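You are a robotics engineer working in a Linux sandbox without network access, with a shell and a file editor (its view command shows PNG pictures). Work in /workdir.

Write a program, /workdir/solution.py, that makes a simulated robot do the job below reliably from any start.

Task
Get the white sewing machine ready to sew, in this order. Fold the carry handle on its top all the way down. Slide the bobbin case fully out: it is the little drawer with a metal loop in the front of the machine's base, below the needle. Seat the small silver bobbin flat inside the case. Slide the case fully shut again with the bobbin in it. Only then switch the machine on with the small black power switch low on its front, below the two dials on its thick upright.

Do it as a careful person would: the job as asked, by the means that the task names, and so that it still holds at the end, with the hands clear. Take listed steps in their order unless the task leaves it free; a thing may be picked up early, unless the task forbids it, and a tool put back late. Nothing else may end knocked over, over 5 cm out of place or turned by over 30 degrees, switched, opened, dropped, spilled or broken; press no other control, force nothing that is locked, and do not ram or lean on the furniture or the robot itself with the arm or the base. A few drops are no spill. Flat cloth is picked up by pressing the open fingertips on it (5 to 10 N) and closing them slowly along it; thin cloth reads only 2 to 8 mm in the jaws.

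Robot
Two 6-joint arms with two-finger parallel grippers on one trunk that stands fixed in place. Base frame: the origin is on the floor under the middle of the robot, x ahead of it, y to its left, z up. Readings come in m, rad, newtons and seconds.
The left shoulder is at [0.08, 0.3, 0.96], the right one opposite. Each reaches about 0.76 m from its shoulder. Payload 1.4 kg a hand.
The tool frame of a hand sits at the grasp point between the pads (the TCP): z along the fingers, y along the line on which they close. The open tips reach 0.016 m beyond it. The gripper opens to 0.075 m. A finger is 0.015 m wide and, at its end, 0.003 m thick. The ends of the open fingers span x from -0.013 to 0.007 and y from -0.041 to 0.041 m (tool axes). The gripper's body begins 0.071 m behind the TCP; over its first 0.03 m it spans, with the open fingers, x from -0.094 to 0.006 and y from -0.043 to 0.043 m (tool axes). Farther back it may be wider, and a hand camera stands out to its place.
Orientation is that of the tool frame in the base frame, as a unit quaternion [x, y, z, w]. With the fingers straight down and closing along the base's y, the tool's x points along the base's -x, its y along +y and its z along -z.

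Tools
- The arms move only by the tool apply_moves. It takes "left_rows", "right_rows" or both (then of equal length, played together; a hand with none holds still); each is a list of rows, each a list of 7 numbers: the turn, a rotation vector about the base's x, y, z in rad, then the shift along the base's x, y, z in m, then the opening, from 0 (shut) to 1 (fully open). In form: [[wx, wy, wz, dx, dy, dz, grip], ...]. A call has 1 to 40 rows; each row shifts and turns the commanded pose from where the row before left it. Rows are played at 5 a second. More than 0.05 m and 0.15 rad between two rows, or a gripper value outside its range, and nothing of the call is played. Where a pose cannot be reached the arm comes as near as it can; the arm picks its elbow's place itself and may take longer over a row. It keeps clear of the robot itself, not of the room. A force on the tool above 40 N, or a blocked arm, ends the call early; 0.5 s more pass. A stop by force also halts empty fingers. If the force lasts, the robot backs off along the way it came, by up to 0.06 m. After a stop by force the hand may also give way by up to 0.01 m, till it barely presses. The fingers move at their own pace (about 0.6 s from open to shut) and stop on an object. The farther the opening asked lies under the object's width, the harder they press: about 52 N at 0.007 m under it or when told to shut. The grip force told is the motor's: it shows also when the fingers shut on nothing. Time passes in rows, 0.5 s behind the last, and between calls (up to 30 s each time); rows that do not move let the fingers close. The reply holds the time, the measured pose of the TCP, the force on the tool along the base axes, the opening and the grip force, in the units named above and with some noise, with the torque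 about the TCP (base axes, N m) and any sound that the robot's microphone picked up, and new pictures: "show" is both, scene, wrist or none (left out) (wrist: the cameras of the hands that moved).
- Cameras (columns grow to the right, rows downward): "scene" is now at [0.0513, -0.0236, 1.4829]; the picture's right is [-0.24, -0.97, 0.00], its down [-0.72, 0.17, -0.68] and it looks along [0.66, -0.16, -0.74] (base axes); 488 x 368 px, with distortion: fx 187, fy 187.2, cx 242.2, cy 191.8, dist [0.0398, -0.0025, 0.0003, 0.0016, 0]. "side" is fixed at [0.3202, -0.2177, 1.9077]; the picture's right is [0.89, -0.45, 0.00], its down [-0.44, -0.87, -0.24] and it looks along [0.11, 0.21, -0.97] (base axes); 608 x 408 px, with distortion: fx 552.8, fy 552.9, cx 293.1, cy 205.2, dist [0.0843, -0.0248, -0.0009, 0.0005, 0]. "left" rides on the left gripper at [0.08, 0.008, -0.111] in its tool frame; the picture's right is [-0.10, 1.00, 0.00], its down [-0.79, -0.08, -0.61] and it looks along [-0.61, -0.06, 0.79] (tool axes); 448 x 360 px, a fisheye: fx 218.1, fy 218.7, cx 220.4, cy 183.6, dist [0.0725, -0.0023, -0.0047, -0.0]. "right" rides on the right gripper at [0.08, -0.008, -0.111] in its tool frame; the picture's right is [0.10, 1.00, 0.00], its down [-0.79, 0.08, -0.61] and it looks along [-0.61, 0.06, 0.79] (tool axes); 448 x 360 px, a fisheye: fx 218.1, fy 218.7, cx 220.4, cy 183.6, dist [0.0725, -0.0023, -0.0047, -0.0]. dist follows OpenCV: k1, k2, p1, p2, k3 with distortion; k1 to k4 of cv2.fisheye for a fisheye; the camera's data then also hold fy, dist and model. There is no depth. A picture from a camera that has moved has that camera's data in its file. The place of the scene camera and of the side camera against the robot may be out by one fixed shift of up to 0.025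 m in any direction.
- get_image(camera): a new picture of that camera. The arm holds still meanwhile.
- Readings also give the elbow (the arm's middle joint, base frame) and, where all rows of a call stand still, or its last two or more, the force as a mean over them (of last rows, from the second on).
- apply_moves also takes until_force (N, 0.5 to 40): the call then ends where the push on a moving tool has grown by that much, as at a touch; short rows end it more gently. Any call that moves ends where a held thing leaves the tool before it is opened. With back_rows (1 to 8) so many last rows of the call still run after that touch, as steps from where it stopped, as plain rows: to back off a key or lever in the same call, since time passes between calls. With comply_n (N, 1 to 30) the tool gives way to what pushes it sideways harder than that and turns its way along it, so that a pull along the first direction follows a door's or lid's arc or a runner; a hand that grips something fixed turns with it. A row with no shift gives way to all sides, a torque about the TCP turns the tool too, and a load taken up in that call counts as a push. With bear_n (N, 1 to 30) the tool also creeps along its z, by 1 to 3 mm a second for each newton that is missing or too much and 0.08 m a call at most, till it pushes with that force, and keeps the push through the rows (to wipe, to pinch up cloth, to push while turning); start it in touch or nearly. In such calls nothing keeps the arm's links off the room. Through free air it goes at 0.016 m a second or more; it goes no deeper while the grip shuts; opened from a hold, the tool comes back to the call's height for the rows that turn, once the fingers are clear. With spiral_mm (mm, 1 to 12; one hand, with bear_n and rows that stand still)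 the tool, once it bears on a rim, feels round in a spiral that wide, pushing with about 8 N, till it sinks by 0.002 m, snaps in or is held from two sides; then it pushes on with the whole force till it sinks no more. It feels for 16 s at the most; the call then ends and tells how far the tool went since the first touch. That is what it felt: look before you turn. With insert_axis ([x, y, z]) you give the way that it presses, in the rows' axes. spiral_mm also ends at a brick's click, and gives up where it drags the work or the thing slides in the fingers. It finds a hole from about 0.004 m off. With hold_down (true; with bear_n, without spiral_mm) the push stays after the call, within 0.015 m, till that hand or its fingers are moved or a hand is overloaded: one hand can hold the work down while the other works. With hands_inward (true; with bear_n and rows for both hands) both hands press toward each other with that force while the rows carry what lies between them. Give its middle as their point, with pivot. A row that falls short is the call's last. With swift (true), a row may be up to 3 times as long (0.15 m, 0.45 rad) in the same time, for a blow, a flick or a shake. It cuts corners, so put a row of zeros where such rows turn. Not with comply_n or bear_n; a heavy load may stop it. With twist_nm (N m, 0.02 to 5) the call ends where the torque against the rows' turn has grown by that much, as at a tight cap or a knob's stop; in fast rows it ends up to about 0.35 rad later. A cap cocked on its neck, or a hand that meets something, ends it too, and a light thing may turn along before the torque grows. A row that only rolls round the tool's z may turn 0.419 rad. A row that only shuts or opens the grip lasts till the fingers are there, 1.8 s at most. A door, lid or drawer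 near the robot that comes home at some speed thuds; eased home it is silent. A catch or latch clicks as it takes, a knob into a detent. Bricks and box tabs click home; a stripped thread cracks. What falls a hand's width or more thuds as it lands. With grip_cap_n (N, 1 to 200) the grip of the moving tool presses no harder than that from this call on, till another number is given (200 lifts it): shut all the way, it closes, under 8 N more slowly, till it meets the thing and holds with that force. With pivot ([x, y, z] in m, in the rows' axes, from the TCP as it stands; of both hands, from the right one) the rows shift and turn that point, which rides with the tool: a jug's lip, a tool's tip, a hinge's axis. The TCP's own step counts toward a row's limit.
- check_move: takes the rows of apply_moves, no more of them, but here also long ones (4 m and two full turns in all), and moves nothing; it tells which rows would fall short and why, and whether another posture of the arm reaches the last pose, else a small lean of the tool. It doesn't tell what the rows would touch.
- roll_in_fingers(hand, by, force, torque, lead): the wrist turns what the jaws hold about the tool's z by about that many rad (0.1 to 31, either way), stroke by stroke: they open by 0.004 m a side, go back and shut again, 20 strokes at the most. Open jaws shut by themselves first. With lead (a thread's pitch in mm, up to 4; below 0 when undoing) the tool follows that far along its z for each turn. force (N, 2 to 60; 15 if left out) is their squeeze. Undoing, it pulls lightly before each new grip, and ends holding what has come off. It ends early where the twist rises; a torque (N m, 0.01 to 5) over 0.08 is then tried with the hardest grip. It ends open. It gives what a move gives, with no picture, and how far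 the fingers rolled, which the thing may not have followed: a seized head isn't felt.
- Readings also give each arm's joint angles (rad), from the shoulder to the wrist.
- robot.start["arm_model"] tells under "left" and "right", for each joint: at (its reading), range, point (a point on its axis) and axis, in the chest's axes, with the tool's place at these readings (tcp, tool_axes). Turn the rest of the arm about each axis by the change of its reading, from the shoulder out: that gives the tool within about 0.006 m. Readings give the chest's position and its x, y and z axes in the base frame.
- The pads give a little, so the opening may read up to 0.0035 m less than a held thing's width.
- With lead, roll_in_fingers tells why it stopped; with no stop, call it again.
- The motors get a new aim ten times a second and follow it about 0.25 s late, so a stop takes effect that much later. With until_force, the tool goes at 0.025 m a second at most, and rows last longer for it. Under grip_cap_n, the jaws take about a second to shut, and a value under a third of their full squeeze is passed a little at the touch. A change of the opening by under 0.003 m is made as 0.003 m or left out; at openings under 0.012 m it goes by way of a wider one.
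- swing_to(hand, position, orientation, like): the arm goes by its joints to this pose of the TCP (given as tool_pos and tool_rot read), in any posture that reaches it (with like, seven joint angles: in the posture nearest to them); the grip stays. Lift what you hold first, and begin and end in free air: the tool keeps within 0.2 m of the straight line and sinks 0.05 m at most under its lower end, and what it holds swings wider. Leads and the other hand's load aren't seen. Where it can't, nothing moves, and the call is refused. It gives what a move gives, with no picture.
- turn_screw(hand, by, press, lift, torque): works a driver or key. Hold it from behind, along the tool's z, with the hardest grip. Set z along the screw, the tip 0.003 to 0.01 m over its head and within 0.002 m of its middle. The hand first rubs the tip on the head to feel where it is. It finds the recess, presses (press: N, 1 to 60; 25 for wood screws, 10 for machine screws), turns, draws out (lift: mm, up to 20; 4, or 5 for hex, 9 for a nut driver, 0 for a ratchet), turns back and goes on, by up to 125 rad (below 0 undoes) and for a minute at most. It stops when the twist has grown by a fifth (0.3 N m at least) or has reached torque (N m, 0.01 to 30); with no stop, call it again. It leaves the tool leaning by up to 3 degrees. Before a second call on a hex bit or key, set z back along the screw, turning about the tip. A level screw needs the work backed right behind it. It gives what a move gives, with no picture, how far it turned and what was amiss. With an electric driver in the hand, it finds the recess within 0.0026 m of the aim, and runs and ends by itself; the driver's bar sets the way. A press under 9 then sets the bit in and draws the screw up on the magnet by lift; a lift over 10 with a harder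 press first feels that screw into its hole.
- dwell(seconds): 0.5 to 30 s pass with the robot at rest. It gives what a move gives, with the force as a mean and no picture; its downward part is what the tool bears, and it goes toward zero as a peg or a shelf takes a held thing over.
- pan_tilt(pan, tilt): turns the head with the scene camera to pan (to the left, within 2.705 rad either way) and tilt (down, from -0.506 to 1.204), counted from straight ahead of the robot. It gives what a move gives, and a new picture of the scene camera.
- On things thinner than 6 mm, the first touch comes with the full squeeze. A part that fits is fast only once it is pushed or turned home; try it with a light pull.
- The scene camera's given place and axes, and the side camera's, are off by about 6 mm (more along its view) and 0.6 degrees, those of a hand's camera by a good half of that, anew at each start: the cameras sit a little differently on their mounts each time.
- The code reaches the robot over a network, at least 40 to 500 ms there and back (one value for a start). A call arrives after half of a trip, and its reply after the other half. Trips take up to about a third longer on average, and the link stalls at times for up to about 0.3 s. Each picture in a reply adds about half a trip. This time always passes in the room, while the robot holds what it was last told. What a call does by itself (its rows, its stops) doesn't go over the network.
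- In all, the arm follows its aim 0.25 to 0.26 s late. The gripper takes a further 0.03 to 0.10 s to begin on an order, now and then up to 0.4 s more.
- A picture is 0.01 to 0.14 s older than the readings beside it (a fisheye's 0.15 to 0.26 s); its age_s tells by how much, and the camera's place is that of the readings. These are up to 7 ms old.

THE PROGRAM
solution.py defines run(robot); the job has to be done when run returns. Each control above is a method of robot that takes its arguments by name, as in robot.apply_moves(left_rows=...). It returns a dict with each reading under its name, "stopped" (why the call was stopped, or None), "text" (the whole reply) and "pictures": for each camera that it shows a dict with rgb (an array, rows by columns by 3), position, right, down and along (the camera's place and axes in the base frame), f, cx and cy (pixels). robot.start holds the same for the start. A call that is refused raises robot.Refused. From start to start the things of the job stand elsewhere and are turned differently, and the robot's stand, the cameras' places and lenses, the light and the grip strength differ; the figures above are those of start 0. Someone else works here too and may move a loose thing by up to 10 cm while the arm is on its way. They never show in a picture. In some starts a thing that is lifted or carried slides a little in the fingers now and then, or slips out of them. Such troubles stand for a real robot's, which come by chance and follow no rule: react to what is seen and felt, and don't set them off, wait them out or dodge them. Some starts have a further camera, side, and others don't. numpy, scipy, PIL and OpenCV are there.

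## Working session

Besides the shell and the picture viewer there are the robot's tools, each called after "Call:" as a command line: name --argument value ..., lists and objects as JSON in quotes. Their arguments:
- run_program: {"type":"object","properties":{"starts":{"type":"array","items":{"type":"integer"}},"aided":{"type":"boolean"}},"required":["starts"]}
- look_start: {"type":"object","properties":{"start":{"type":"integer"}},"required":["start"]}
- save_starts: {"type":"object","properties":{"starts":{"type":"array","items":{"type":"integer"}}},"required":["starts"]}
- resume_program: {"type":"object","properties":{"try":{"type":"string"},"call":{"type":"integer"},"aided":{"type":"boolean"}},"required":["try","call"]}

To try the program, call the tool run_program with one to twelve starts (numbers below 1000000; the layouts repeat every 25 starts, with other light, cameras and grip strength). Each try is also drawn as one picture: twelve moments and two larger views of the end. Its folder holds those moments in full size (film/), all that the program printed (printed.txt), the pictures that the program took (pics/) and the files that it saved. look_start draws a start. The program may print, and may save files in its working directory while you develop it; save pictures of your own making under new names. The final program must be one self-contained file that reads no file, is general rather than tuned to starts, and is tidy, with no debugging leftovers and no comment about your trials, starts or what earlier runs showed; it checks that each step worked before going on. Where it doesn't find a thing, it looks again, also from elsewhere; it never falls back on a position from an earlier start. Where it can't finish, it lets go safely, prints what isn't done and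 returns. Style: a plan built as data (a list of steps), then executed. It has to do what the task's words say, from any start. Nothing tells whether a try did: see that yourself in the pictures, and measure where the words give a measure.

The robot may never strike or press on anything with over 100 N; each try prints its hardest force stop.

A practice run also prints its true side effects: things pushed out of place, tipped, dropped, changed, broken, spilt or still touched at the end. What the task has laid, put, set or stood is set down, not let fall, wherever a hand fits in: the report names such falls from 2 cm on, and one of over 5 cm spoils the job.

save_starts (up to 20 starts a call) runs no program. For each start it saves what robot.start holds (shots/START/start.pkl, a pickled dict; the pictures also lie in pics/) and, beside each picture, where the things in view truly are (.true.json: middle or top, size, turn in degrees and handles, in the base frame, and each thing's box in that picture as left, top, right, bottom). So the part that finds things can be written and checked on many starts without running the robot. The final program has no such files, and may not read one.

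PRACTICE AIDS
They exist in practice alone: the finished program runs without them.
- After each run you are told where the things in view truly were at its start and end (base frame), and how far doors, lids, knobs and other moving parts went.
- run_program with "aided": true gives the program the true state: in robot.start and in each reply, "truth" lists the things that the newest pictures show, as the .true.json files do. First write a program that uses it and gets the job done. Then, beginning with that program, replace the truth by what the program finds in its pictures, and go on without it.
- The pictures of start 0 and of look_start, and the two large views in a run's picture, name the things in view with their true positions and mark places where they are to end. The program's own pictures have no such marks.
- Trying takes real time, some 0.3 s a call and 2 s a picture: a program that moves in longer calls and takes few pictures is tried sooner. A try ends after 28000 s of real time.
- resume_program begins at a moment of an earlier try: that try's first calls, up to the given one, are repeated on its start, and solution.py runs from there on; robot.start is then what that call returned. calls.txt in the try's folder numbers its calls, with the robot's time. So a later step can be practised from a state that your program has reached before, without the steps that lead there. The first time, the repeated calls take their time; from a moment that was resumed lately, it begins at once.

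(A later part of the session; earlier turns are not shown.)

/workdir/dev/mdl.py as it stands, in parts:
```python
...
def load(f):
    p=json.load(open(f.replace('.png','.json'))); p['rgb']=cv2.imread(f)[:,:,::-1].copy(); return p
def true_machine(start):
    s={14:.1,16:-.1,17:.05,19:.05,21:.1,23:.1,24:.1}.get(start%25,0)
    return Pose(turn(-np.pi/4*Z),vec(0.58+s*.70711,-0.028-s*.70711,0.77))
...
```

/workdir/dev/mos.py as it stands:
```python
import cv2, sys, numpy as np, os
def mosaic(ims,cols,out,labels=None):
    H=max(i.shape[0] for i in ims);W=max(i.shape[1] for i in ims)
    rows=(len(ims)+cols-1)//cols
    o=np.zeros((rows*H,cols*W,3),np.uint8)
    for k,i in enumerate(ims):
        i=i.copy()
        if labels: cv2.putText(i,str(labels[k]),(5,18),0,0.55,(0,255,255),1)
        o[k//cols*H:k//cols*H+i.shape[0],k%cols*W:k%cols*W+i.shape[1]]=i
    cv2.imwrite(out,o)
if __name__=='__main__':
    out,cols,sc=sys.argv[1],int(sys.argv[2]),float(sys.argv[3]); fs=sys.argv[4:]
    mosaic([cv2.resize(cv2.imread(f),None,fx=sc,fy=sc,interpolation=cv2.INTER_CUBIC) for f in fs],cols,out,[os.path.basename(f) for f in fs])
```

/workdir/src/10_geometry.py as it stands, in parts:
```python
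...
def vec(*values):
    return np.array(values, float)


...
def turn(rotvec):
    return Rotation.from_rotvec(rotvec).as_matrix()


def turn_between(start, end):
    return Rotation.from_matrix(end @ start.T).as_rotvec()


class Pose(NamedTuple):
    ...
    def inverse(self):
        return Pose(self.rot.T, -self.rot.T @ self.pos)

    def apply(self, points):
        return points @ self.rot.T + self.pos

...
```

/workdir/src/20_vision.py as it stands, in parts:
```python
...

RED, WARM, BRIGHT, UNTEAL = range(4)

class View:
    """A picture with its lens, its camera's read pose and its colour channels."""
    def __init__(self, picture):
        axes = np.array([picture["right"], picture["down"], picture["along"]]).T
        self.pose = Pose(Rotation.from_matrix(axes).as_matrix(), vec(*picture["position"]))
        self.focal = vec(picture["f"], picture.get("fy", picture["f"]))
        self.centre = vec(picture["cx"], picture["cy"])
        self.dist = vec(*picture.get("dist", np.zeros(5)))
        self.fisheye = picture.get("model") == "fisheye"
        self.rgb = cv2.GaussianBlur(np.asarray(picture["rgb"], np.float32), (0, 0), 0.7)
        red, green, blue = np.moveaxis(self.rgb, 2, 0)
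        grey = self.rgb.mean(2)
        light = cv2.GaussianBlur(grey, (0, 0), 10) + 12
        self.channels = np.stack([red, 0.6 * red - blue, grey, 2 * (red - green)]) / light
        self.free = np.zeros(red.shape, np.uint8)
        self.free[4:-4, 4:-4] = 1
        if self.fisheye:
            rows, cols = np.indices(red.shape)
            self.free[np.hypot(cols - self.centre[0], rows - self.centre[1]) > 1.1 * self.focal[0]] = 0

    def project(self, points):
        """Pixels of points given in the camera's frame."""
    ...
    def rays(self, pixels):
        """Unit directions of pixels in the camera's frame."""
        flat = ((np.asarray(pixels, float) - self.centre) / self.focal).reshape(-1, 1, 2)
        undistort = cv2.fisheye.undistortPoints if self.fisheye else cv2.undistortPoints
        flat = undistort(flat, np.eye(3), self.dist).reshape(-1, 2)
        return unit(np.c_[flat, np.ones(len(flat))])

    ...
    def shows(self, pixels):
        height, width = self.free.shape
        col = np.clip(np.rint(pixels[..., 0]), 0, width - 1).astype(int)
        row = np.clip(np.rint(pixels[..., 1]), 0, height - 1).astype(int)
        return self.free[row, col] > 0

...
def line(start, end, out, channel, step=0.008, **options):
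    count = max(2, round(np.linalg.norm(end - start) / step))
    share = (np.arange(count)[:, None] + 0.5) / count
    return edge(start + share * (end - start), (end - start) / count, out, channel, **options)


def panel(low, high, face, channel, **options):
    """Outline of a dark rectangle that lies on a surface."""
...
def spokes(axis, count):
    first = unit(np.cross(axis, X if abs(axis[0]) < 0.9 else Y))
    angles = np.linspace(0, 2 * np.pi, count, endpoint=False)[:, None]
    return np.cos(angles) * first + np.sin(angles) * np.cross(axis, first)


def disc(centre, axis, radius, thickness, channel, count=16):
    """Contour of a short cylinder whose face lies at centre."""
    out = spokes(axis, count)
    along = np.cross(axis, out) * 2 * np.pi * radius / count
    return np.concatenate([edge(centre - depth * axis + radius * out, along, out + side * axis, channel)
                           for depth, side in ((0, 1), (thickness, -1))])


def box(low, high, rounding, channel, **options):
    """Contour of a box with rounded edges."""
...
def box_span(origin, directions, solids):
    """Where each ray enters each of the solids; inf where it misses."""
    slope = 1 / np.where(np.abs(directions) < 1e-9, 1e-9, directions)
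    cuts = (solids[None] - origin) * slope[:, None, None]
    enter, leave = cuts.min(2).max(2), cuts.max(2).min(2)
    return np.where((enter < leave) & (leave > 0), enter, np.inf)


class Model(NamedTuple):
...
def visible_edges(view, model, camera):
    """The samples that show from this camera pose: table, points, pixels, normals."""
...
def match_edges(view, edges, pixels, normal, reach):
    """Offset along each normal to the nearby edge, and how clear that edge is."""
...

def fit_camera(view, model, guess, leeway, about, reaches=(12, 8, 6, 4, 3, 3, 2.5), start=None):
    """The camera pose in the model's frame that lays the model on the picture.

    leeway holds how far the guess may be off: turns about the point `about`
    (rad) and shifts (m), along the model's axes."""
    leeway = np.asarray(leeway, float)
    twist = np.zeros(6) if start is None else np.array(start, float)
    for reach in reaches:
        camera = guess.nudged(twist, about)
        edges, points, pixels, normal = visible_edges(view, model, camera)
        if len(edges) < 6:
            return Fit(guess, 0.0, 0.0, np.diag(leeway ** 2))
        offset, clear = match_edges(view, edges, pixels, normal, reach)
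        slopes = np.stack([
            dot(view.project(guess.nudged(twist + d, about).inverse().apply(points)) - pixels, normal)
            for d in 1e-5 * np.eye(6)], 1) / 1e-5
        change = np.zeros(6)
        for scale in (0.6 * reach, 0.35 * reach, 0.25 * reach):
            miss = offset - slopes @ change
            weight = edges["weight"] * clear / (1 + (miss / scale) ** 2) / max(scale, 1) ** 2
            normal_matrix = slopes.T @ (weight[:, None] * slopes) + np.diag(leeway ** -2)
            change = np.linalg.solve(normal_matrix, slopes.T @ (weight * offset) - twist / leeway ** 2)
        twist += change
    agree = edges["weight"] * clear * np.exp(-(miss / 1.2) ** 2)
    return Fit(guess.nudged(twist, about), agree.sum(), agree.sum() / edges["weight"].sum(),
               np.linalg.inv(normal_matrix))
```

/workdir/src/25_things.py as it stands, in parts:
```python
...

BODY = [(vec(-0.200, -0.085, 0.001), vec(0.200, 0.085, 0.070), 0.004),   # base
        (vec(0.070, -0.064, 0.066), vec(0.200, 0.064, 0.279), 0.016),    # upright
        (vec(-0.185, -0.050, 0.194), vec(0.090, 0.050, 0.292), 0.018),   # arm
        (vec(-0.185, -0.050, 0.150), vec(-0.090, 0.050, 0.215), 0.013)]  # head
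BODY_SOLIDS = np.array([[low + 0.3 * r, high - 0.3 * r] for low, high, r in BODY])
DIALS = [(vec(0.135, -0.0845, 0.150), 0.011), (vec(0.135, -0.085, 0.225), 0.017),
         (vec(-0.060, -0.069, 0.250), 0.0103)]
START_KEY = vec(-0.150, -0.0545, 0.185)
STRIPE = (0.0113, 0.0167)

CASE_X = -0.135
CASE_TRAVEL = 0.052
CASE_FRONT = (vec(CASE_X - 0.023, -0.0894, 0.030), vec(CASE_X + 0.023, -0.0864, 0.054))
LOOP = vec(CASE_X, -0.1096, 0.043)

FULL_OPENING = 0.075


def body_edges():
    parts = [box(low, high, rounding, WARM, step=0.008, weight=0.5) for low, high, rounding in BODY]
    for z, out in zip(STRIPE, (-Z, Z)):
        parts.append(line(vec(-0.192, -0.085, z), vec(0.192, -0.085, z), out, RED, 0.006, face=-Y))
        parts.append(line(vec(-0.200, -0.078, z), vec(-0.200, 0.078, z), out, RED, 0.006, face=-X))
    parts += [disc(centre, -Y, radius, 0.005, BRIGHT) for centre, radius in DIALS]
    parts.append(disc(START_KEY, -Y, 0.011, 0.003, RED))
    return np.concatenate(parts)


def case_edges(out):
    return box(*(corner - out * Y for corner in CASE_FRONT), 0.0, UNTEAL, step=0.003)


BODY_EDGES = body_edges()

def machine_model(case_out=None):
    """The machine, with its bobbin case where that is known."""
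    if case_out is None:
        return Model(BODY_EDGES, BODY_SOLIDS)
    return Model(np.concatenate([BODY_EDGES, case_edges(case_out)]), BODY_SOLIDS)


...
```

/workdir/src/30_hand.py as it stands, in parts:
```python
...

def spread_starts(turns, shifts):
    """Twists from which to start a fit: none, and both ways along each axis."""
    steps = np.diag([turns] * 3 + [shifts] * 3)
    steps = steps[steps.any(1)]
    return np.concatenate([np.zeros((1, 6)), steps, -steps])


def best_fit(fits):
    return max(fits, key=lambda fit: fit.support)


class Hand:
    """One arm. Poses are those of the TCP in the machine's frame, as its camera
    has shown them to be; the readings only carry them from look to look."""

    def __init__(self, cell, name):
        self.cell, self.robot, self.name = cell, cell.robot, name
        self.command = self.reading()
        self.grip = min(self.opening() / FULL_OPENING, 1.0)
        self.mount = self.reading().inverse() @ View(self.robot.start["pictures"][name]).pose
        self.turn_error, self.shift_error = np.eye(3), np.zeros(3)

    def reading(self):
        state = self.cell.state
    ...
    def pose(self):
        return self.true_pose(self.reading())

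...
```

```bash
cd /workdir; python3 - <<'E'
s=open('src/25_things.py').read()
a=s.index('BODY = ['); b=s.index('def case_edges')
s=s[:a]+'''BODY = [(vec(-0.200, -0.085, 0.001), vec(0.200, 0.085, 0.070), 0.004),   # base
        (vec(0.070, -0.065, 0.066), vec(0.2005, 0.065, 0.280), 0.019),   # upright
        (vec(-0.185, -0.050, 0.195), vec(0.090, 0.050, 0.291), 0.019),   # arm
        (vec(-0.185, -0.050, 0.150), vec(-0.090, 0.050, 0.215), 0.013)]  # head
BODY_SOLIDS = np.array([[low + 0.3 * r, high - 0.3 * r] for low, high, r in BODY])
DIALS = [(vec(0.135, -0.0832, 0.150), 0.0113), (vec(0.135, -0.0832, 0.225), 0.0171),
         (vec(-0.060, -0.0685, 0.250), 0.0102)]
START_KEY = vec(-0.150, -0.0548, 0.185)
STRIPE = (0.0117, 0.0170)
PANELS = [(vec(-0.1700, -0.0405, 0.070), vec(-0.1000, 0.0310, 0.070), Z),      # needle plate
          (vec(-0.1622, -0.0850, 0.028), vec(-0.1078, -0.0850, 0.0584), -Y),   # opening of the case
          (vec(0.1475, -0.0655, 0.089), vec(0.1721, -0.0655, 0.1001), -Y)]     # plate of the switch

CASE_X = -0.135
CASE_TRAVEL = 0.052
CASE_FRONT = (vec(CASE_X - 0.0225, -0.0897, 0.0293), vec(CASE_X + 0.0225, -0.0861, 0.054))
LOOP = vec(CASE_X, -0.1096, 0.043)

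FULL_OPENING = 0.075


def body_edges():
    parts = [box(low, high, rounding, WARM, step=0.008, weight=0.5) for low, high, rounding in BODY]
    for z, out in zip(STRIPE, (-Z, Z)):
        parts.append(line(vec(-0.192, -0.085, z), vec(0.192, -0.085, z), out, RED, 0.006, face=-Y))
        parts.append(line(vec(-0.200, -0.078, z), vec(-0.200, 0.078, z), out, RED, 0.006, face=-X))
    parts += [disc(centre, -Y, radius, 0.005, BRIGHT) for centre, radius in DIALS]
    parts += [panel(low, high, face, BRIGHT, step=0.004) for low, high, face in PANELS]
    parts.append(disc(START_KEY, -Y, 0.0113, 0.003, RED))
    return np.concatenate(parts)


'''+s[b:]
open('src/25_things.py','w').write(s)
E
cd dev; cat > t7.py <<'E'
from mdl import *
ims=[];lab=[]
for cam in('left','scene'):
  for s in range(40):
    T=[t for t in json.load(open(f'/workdir/shots/{s}/pics/000_scene.true.json'))['things'] if t['name']=='bobbin'][0]
    p=load(f'/workdir/shots/{s}/pics/000_{cam}.png'); v=View(p); x,y=np.rint(v.project(v.pose.inverse().apply(vec(*T['centre'])))).astype(int); h=28 if cam=='left' else 14
    if not(0<x<448 and 0<y<360): continue
    im=cv2.copyMakeBorder(p['rgb'][:,:,::-1],h,h,h,h,0)[y:y+2*h,x:x+2*h]; ims.append(cv2.resize(im,(140,140),interpolation=cv2.INTER_CUBIC)); lab.append(f'{s}{cam[0]}')
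mosaic(ims,13,'a.png',lab)
E
python3 t7.py
```

```text
(no output)
```

View /workdir/dev/a.png

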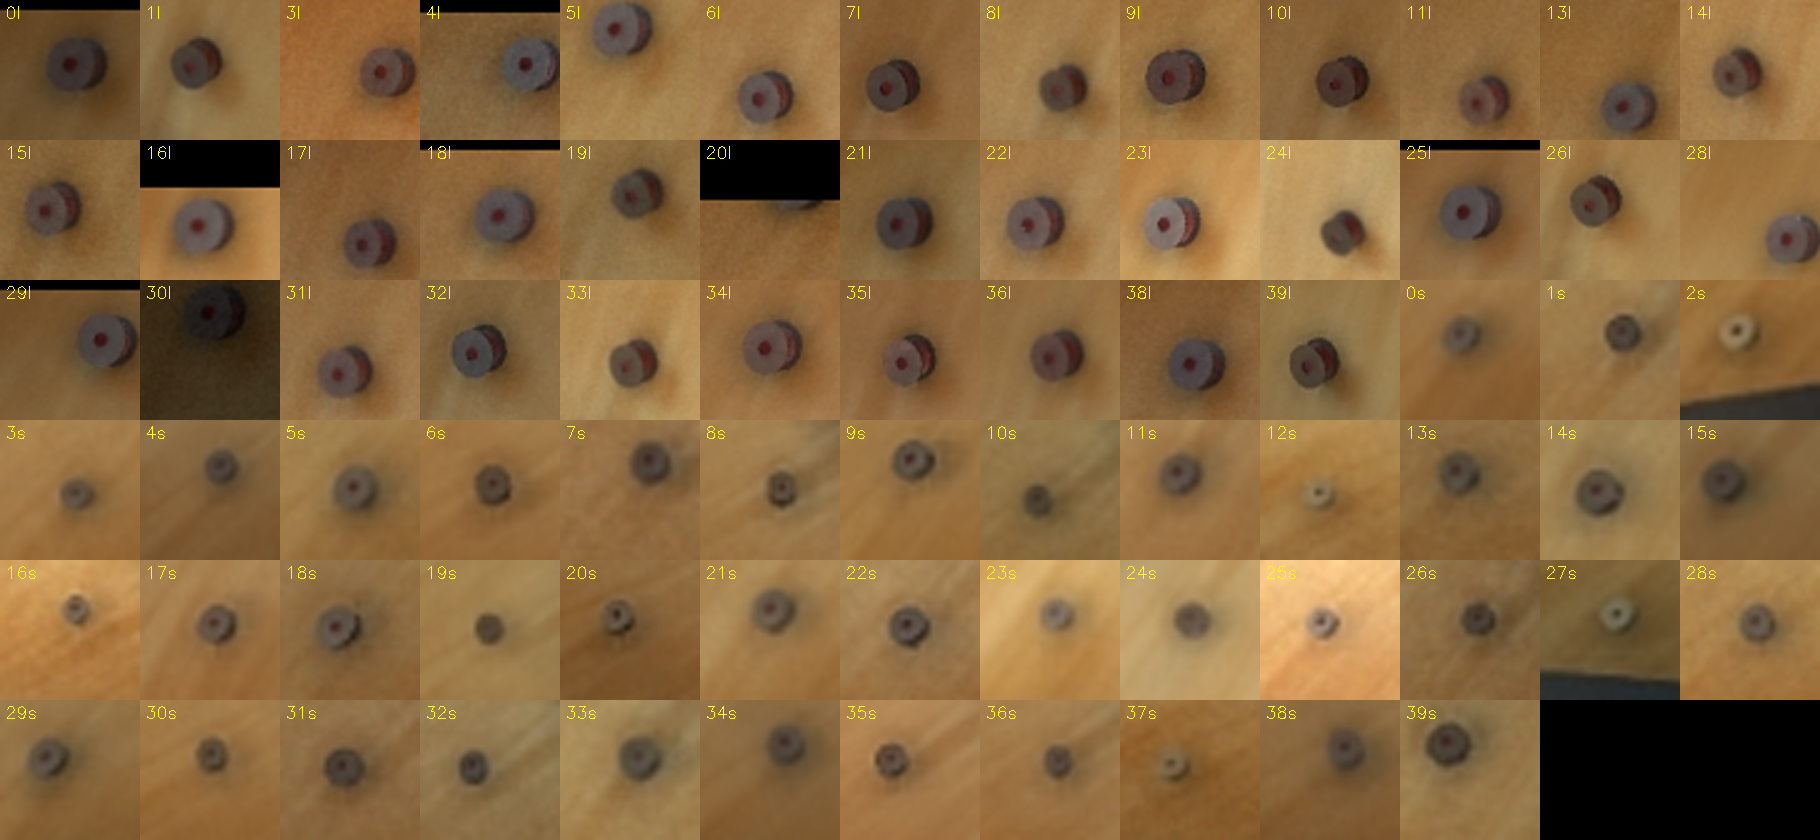

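```bash
cd /workdir; python3 - <<'E'
s=open('src/20_vision.py').read()
s=s.replace("RED, WARM, BRIGHT, UNTEAL = range(4)","RED, WARM, BRIGHT, UNTEAL, YELLOW = range(5)")
s=s.replace("np.stack([red, 0.6 * red - blue, grey, 2 * (red - green)]) / light","np.stack([red, 0.6 * red - blue, grey, 2 * (red - green), green - 0.8 * blue]) / light")
s=s.replace('''def fit_camera(''','''def agreement(view, model, camera):
    """How much of the model lies on edges of the picture: support and share."""
    edges, _, pixels, normal = visible_edges(view, model, camera)
    if not len(edges):
        return 0.0, 0.0
    offset, clear = match_edges(view, edges, pixels, normal, 3)
    support = np.sum(edges["weight"] * clear * np.exp(-(offset / 1.5) ** 2))
    return support, support / edges["weight"].sum()


def fit_camera(''')
s=s.rstrip('\n')+'''


def spread_starts(turns, shifts):
    """Twists from which to start a fit: none, and both ways along each axis."""
    steps = np.diag([turns] * 3 + [shifts] * 3)
    steps = steps[steps.any(1)]
    return np.concatenate([np.zeros((1, 6)), steps, -steps])


def best_fit(fits):
    return max(fits, key=lambda fit: fit.support)


def peaks(score, count, radius):
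    """The highest places of a map, no two within the radius: (score, column, row)."""
    score, found = np.array(score, np.float32), []
    for _ in range(count):
        _, best, _, place = cv2.minMaxLoc(score)
        found.append((best, *place))
        cv2.circle(score, place, radius, -1e9, -1)
    return found
'''
open('src/20_vision.py','w').write(s)
s=open('src/30_hand.py').read()
a=s.index('def spread_starts'); b=s.index('class Hand')
open('src/30_hand.py','w').write(s[:a]+s[b:])
E
cat > src/27_find.py <<'E'


# ---------------------------------------------------------------- finding things

def machine_guesses(view):
    """Rough upright poses at which the machine's outline fits round something white."""
    warm = cv2.GaussianBlur(view.channels[WARM], (0, 0), 2)
    white = cv2.GaussianBlur(view.rgb.min(2) - 0.5 * view.rgb.max(2), (0, 0), 9)
    outline = Model(BODY_EDGES[BODY_EDGES["channel"] == WARM][::4], BODY_SOLIDS)
    shifts = np.stack(np.meshgrid(*[np.arange(-32, 33, 4)] * 2), -1).reshape(-1, 1, 2)
    middle, guesses = vec(0, 0, 0.15), []

    def standing(pixel, distance, yaw):
        return Pose(turn(yaw * Z), view.pose.apply(distance * view.rays(pixel)[0]) - middle)

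    def warmth(pixels):
        col, row = np.moveaxis(np.rint(pixels).astype(int), -1, 0)
        return warm[np.clip(row, 0, warm.shape[0] - 1), np.clip(col, 0, warm.shape[1] - 1)]

    for (_, *seed), distance, yaw in itertools.product(
            peaks(white, 6, 45), (0.62, 0.71, 0.81, 0.93), np.radians(np.arange(-180, 1, 15))):
        camera = standing(seed, distance, yaw).inverse() @ view.pose
        edges, _, pixels, normal = visible_edges(view, outline, camera)
        if len(edges) > 20:
            rise = warmth(pixels + shifts + 3 * normal) - warmth(pixels + shifts - 3 * normal)
            scores = np.clip(rise, -0.2, 0.2) @ edges["weight"] / np.sqrt(edges["weight"].sum())
            guesses.append((scores.max(), standing(seed + shifts[scores.argmax(), 0], distance, yaw)))
    return [pose for _, pose in sorted(guesses, key=lambda guess: -guess[0])[:14]]


def find_machine(view):
    """The machine's pose in the base frame, or None if the picture doesn't show it."""
    leeway = vec(0.01, 0.01, 0.2, 0.04, 0.04, 0.04)
    fits = [fit_camera(view, machine_model(), guess.inverse() @ view.pose, leeway, vec(0, 0, 0.15),
                       reaches=(8, 8, 6, 6, 4, 4, 3, 3, 2.5)) for guess in machine_guesses(view)]
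    fit = max(fits, key=lambda fit: fit.support * fit.share, default=None)
    if fit is None or fit.share < 0.45 or fit.support < 20:
        return None
    rot, pos = view.pose @ fit.camera.inverse()
    return Pose(turn(np.arctan2(rot[1, 0], rot[0, 0]) * Z), pos)


def bobbin_spots(view, camera, cell=0.002):
    """Places on the table with a small grey thing on bare wood, the clearest first."""
    low = vec(-0.75, -0.4, BOBBIN_HEIGHT / 2)
    points = low + cell * np.stack(np.meshgrid(np.arange(500), np.arange(400), 0), -1)[:, :, 0]
    local = camera.inverse().apply(points)
    pixels = view.project(local).astype(np.float32)
    steep = camera.pos[2] > 0.3 * np.linalg.norm(local, axis=2)
    seen = view.shows(pixels) & steep & (local[..., 2] > 0.02)
    seen[seen] = np.isinf(box_span(camera.pos, points[seen] - camera.pos, BODY_SOLIDS).min(1))
    rgb = cv2.remap(view.rgb, pixels[..., 0], pixels[..., 1], cv2.INTER_LINEAR) + 6
    yellow = cv2.GaussianBlur(np.log(rgb[..., 1] / rgb[..., 2]), (0, 0), 0.004 / cell)
    around = np.where(seen, yellow, np.inf)
    ring = np.sort([np.roll(around, step, (0, 1))
                    for step in np.rint(spokes(Z, 16)[:, :2] * 0.026 / cell).astype(int)], axis=0)
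    score = np.where(seen & np.isfinite(ring[11]), ring[1] - yellow, 0)
    return [(clear, points[row, col] * (1, 1, 0)) for clear, col, row in peaks(score, 4, round(0.03 / cell))
            if clear > 0.0]
E
python3 - <<'E'
s=open('/workdir/src/25_things.py').read()
s=s.replace('''FULL_OPENING = 0.075
''','''BOBBIN_RADIUS, BOBBIN_HEIGHT = 0.01025, 0.012

FULL_OPENING = 0.075
''')
open('/workdir/src/25_things.py','w').write(s)
E
cd dev; cat > t8.py <<'E'
from mdl import *
import time
keep=[]
_f=fit_camera
def fit_camera(*a,**k):
    f=_f(*a,**k); keep.append(f); return f
import mdl; mdl.fit_camera=fit_camera
for s in range(40):
    T=[t for t in json.load(open(f'/workdir/shots/{s}/pics/000_scene.true.json'))['things'] if t['name']=='bobbin'][0]
    v=View(load(f'/workdir/shots/{s}/pics/000_scene.png')); t=time.time(); keep.clear(); M=find_machine(v); dt=time.time()-t; G=true_machine(s)
    best=max(keep,key=lambda f:f.support*f.share); good=[np.linalg.norm((v.pose@f.camera.inverse()).pos-G.pos)<0.05 for f in keep]
    bad=max([(round(f.share,2),round(f.support)) for f,g in zip(keep,good) if not g],default=None)
    if M is None: print(s,'none',best.share,best.support); continue
    b=G.inverse().apply(vec(*T['centre'])); sp=bobbin_spots(v,M.inverse()@v.pose)
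    print(s,f'{dt:.1f}s {best.share:.2f} {best.support:.0f} n{sum(good)}',bad,((M.pos-G.pos)*1000).round(),np.degrees(turn_between(G.rot,M.rot))[2].round(1),' '.join(f'{c:.2f}:{np.linalg.norm((p-b)[:2])*1000:.0f}' for c,p in sp))
E
python3 t8.py
```

```text
0 0.6s 0.63 87 n7 (np.float64(0.36), 43) [ 8.  5. 23.] 0.5 0.28:319 0.27:3 0.09:257 0.09:179
1 0.6s 0.62 94 n8 (np.float64(0.36), 48) [ 6. -8. 15.] -0.0 0.31:347 0.24:1 0.15:484 0.14:251
2 0.6s 0.63 91 n8 (np.float64(0.36), 45) [ 9.  5. 10.] -0.3 0.28:334 0.22:1 0.11:301 0.11:619
3 0.6s 0.62 88 n9 (np.float64(0.36), 43) [-14. -10.  22.] -0.4 0.25:1 0.13:269 0.08:158 0.07:650
4 none 0.1819526602719676 28.646339849534755
5 0.6s 0.59 105 n9 (np.float64(0.35), 53) [-1. -2.  8.] -0.0 0.28:310 0.27:2 0.13:256 0.09:170
6 0.6s 0.60 105 n10 (np.float64(0.35), 52) [-0. -3.  7.] -0.5 0.36:675 0.24:327 0.23:1 0.11:236
7 0.6s 0.60 103 n10 (np.float64(0.35), 54) [ 11. -12.   6.] -0.3 0.31:324 0.26:2 0.14:238 0.12:119
8 0.5s 0.62 95 n5 (np.float64(0.36), 48) [ 1. -8.  5.] -0.3 0.38:646 0.20:360 0.14:3 0.13:265
9 0.6s 0.63 100 n9 (np.float64(0.36), 49) [12. -3. 17.] 0.4 0.29:1 0.24:323 0.15:165 0.11:554
10 0.6s 0.64 86 n5 (np.float64(0.37), 43) [-14.   3.  15.] -0.5 0.31:344 0.16:1 0.12:544 0.12:251
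11 0.7s 0.61 102 n7 (np.float64(0.35), 51) [ 7.  3. 11.] -0.2 0.27:2 0.20:378 0.10:115 0.07:596
12 0.6s 0.62 88 n5 (np.float64(0.36), 44) [-10.   2.   9.] -0.6 0.26:763 0.25:309 0.20:1 0.13:276
13 0.5s 0.60 103 n3 (np.float64(0.35), 51) [ 6.  7. 14.] 0.1 0.25:3 0.17:326 0.12:172 0.12:246
14 0.6s 0.58 100 n11 (np.float64(0.15), 14) [-5. -1. 19.] -0.5 0.22:3 0.14:176 0.08:252 0.07:544
15 0.6s 0.60 112 n6 (np.float64(0.34), 53) [ 2. 11. 17.] 0.0 0.26:2 0.25:344 0.13:133 0.08:505
16 none 0.17548707528818108 24.13614815391084
17 0.6s 0.62 92 n10 (np.float64(0.36), 46) [-3. -7. 11.] -0.0 0.24:1 0.19:385 0.10:194 0.08:519
18 0.6s 0.61 110 n6 (np.float64(0.35), 54) [-1.  4. 19.] 0.3 0.28:2 0.16:325 0.11:559 0.10:182
19 none 0.2163600094977441 16.872119459200395
20 0.6s 0.61 86 n4 (np.float64(0.38), 16) [ 2. 10. 20.] 0.2 0.26:294 0.23:1 0.13:264 0.12:658
21 0.6s 0.60 92 n13 (np.float64(0.35), 48) [ 5. -8. 21.] -0.2 0.23:357 0.22:652 0.21:1 0.12:250
22 0.6s 0.62 102 n8 (np.float64(0.35), 52) [1. 1. 5.] -0.1 0.28:1 0.24:339 0.09:149 0.08:255
23 0.5s 0.60 76 n6 (np.float64(0.17), 29) [ 5. -4. 20.] 0.4 0.28:352 0.25:2 0.12:625 0.11:277
24 0.6s 0.59 84 n9 (np.float64(0.17), 14) [ 5. -6.  7.] -0.3 0.25:409 0.16:3 0.08:424 0.08:139
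25 0.6s 0.62 80 n5 (np.float64(0.37), 41) [ 5.  9. 14.] 0.8 0.23:320 0.20:2 0.12:261 0.08:667
26 0.6s 0.63 88 n7 (np.float64(0.36), 43) [ 2. -6. 10.] 0.0 0.31:349 0.22:1 0.13:251 0.10:91
27 0.6s 0.62 85 n5 (np.float64(0.37), 44) [ 8. -5. 14.] -0.0 0.34:320 0.21:3 0.12:298 0.09:540
28 0.6s 0.61 95 n4 (np.float64(0.18), 24) [-1. -6.  5.] -0.4 0.27:2 0.11:262 0.09:580 0.09:608
29 0.6s 0.63 93 n7 (np.float64(0.36), 49) [ 2.  4. 20.] -0.7 0.25:1 0.20:331 0.13:184 0.08:265
30 none 0.12967724836958733 27.507203396614653
31 0.6s 0.61 100 n9 (np.float64(0.35), 50) [-1.  2.  9.] -0.2 0.26:1 0.22:339 0.09:513 0.09:132
32 none 0.2332236957018488 39.17687251452754
33 0.6s 0.61 110 n7 (np.float64(0.34), 53) [-3. -8. 17.] -0.3 0.21:1 0.19:378 0.11:84 0.09:457
34 0.5s 0.61 98 n4 (np.float64(0.32), 13) [11. -7. 10.] -0.3 0.31:304 0.25:1 0.20:694 0.12:247
35 0.6s 0.62 91 n4 (np.float64(0.37), 47) [ 1. 13.  9.] -0.3 0.27:349 0.22:1 0.11:624 0.09:253
36 none 0.1962286187897917 11.374411675666021
37 0.6s 0.61 89 n7 (np.float64(0.36), 45) [-6.  8. 11.] -0.8 0.32:763 0.28:307 0.22:3 0.15:279
38 0.6s 0.60 101 n8 (np.float64(0.36), 54) [10. -5.  6.] -0.1 0.32:699 0.26:1 0.19:379 0.13:249
39 0.7s 0.59 98 n10 (np.float64(0.22), 33) [10.  4. 20.] -0.3 0.22:374 0.19:1 0.12:176 0.10:598
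```

```bash
cd /workdir; ls; ls src dev runs; wc -l src/* dev/*.py
```

```text
__pycache__
dev
pics
runs
shots
solution.py
src
start0
dev:
a.png
b.png
ba2.py
cam.py
col.py
dbg.py
head.py
j1.py
j2.py
kin.py
m_scene.png
m_side.png
mdl.py
mk.sh
mos.py
mosaic.py
p1.pkl
p2.pkl
par.py
rl.py
s0.png
s1.png
survey.py
survey2.py
t1.py
t2.py
t3.py
t4.py
t5.py
t6.py
t7.py
t8.py
x1.py
x2.py
x3.py
x4.py
x5.py
z.py

runs:
003_start0
004_start1
005_start2
006_start3
007_start14
008_start21
009_start21

src:
10_geometry.py
20_vision.py
25_things.py
27_find.py
30_hand.py
   61 src/10_geometry.py
  259 src/20_vision.py
   84 src/25_things.py
   59 src/27_find.py
  152 src/30_hand.py
   22 dev/ba2.py
   28 dev/cam.py
   41 dev/col.py
   30 dev/dbg.py
   30 dev/head.py
   18 dev/j1.py
   14 dev/j2.py
   42 dev/kin.py
   21 dev/mdl.py
   13 dev/mos.py
   14 dev/mosaic.py
  103 dev/par.py
   36 dev/rl.py
   10 dev/survey.py
   18 dev/survey2.py
   10 dev/t1.py
   17 dev/t2.py
    7 dev/t3.py
   11 dev/t4.py
   15 dev/t5.py
   14 dev/t6.py
    9 dev/t7.py
   15 dev/t8.py
   27 dev/x1.py
   22 dev/x2.py
   10 dev/x3.py
   37 dev/x4.py
   66 dev/x5.py
   11 dev/z.py
 1326 total
```

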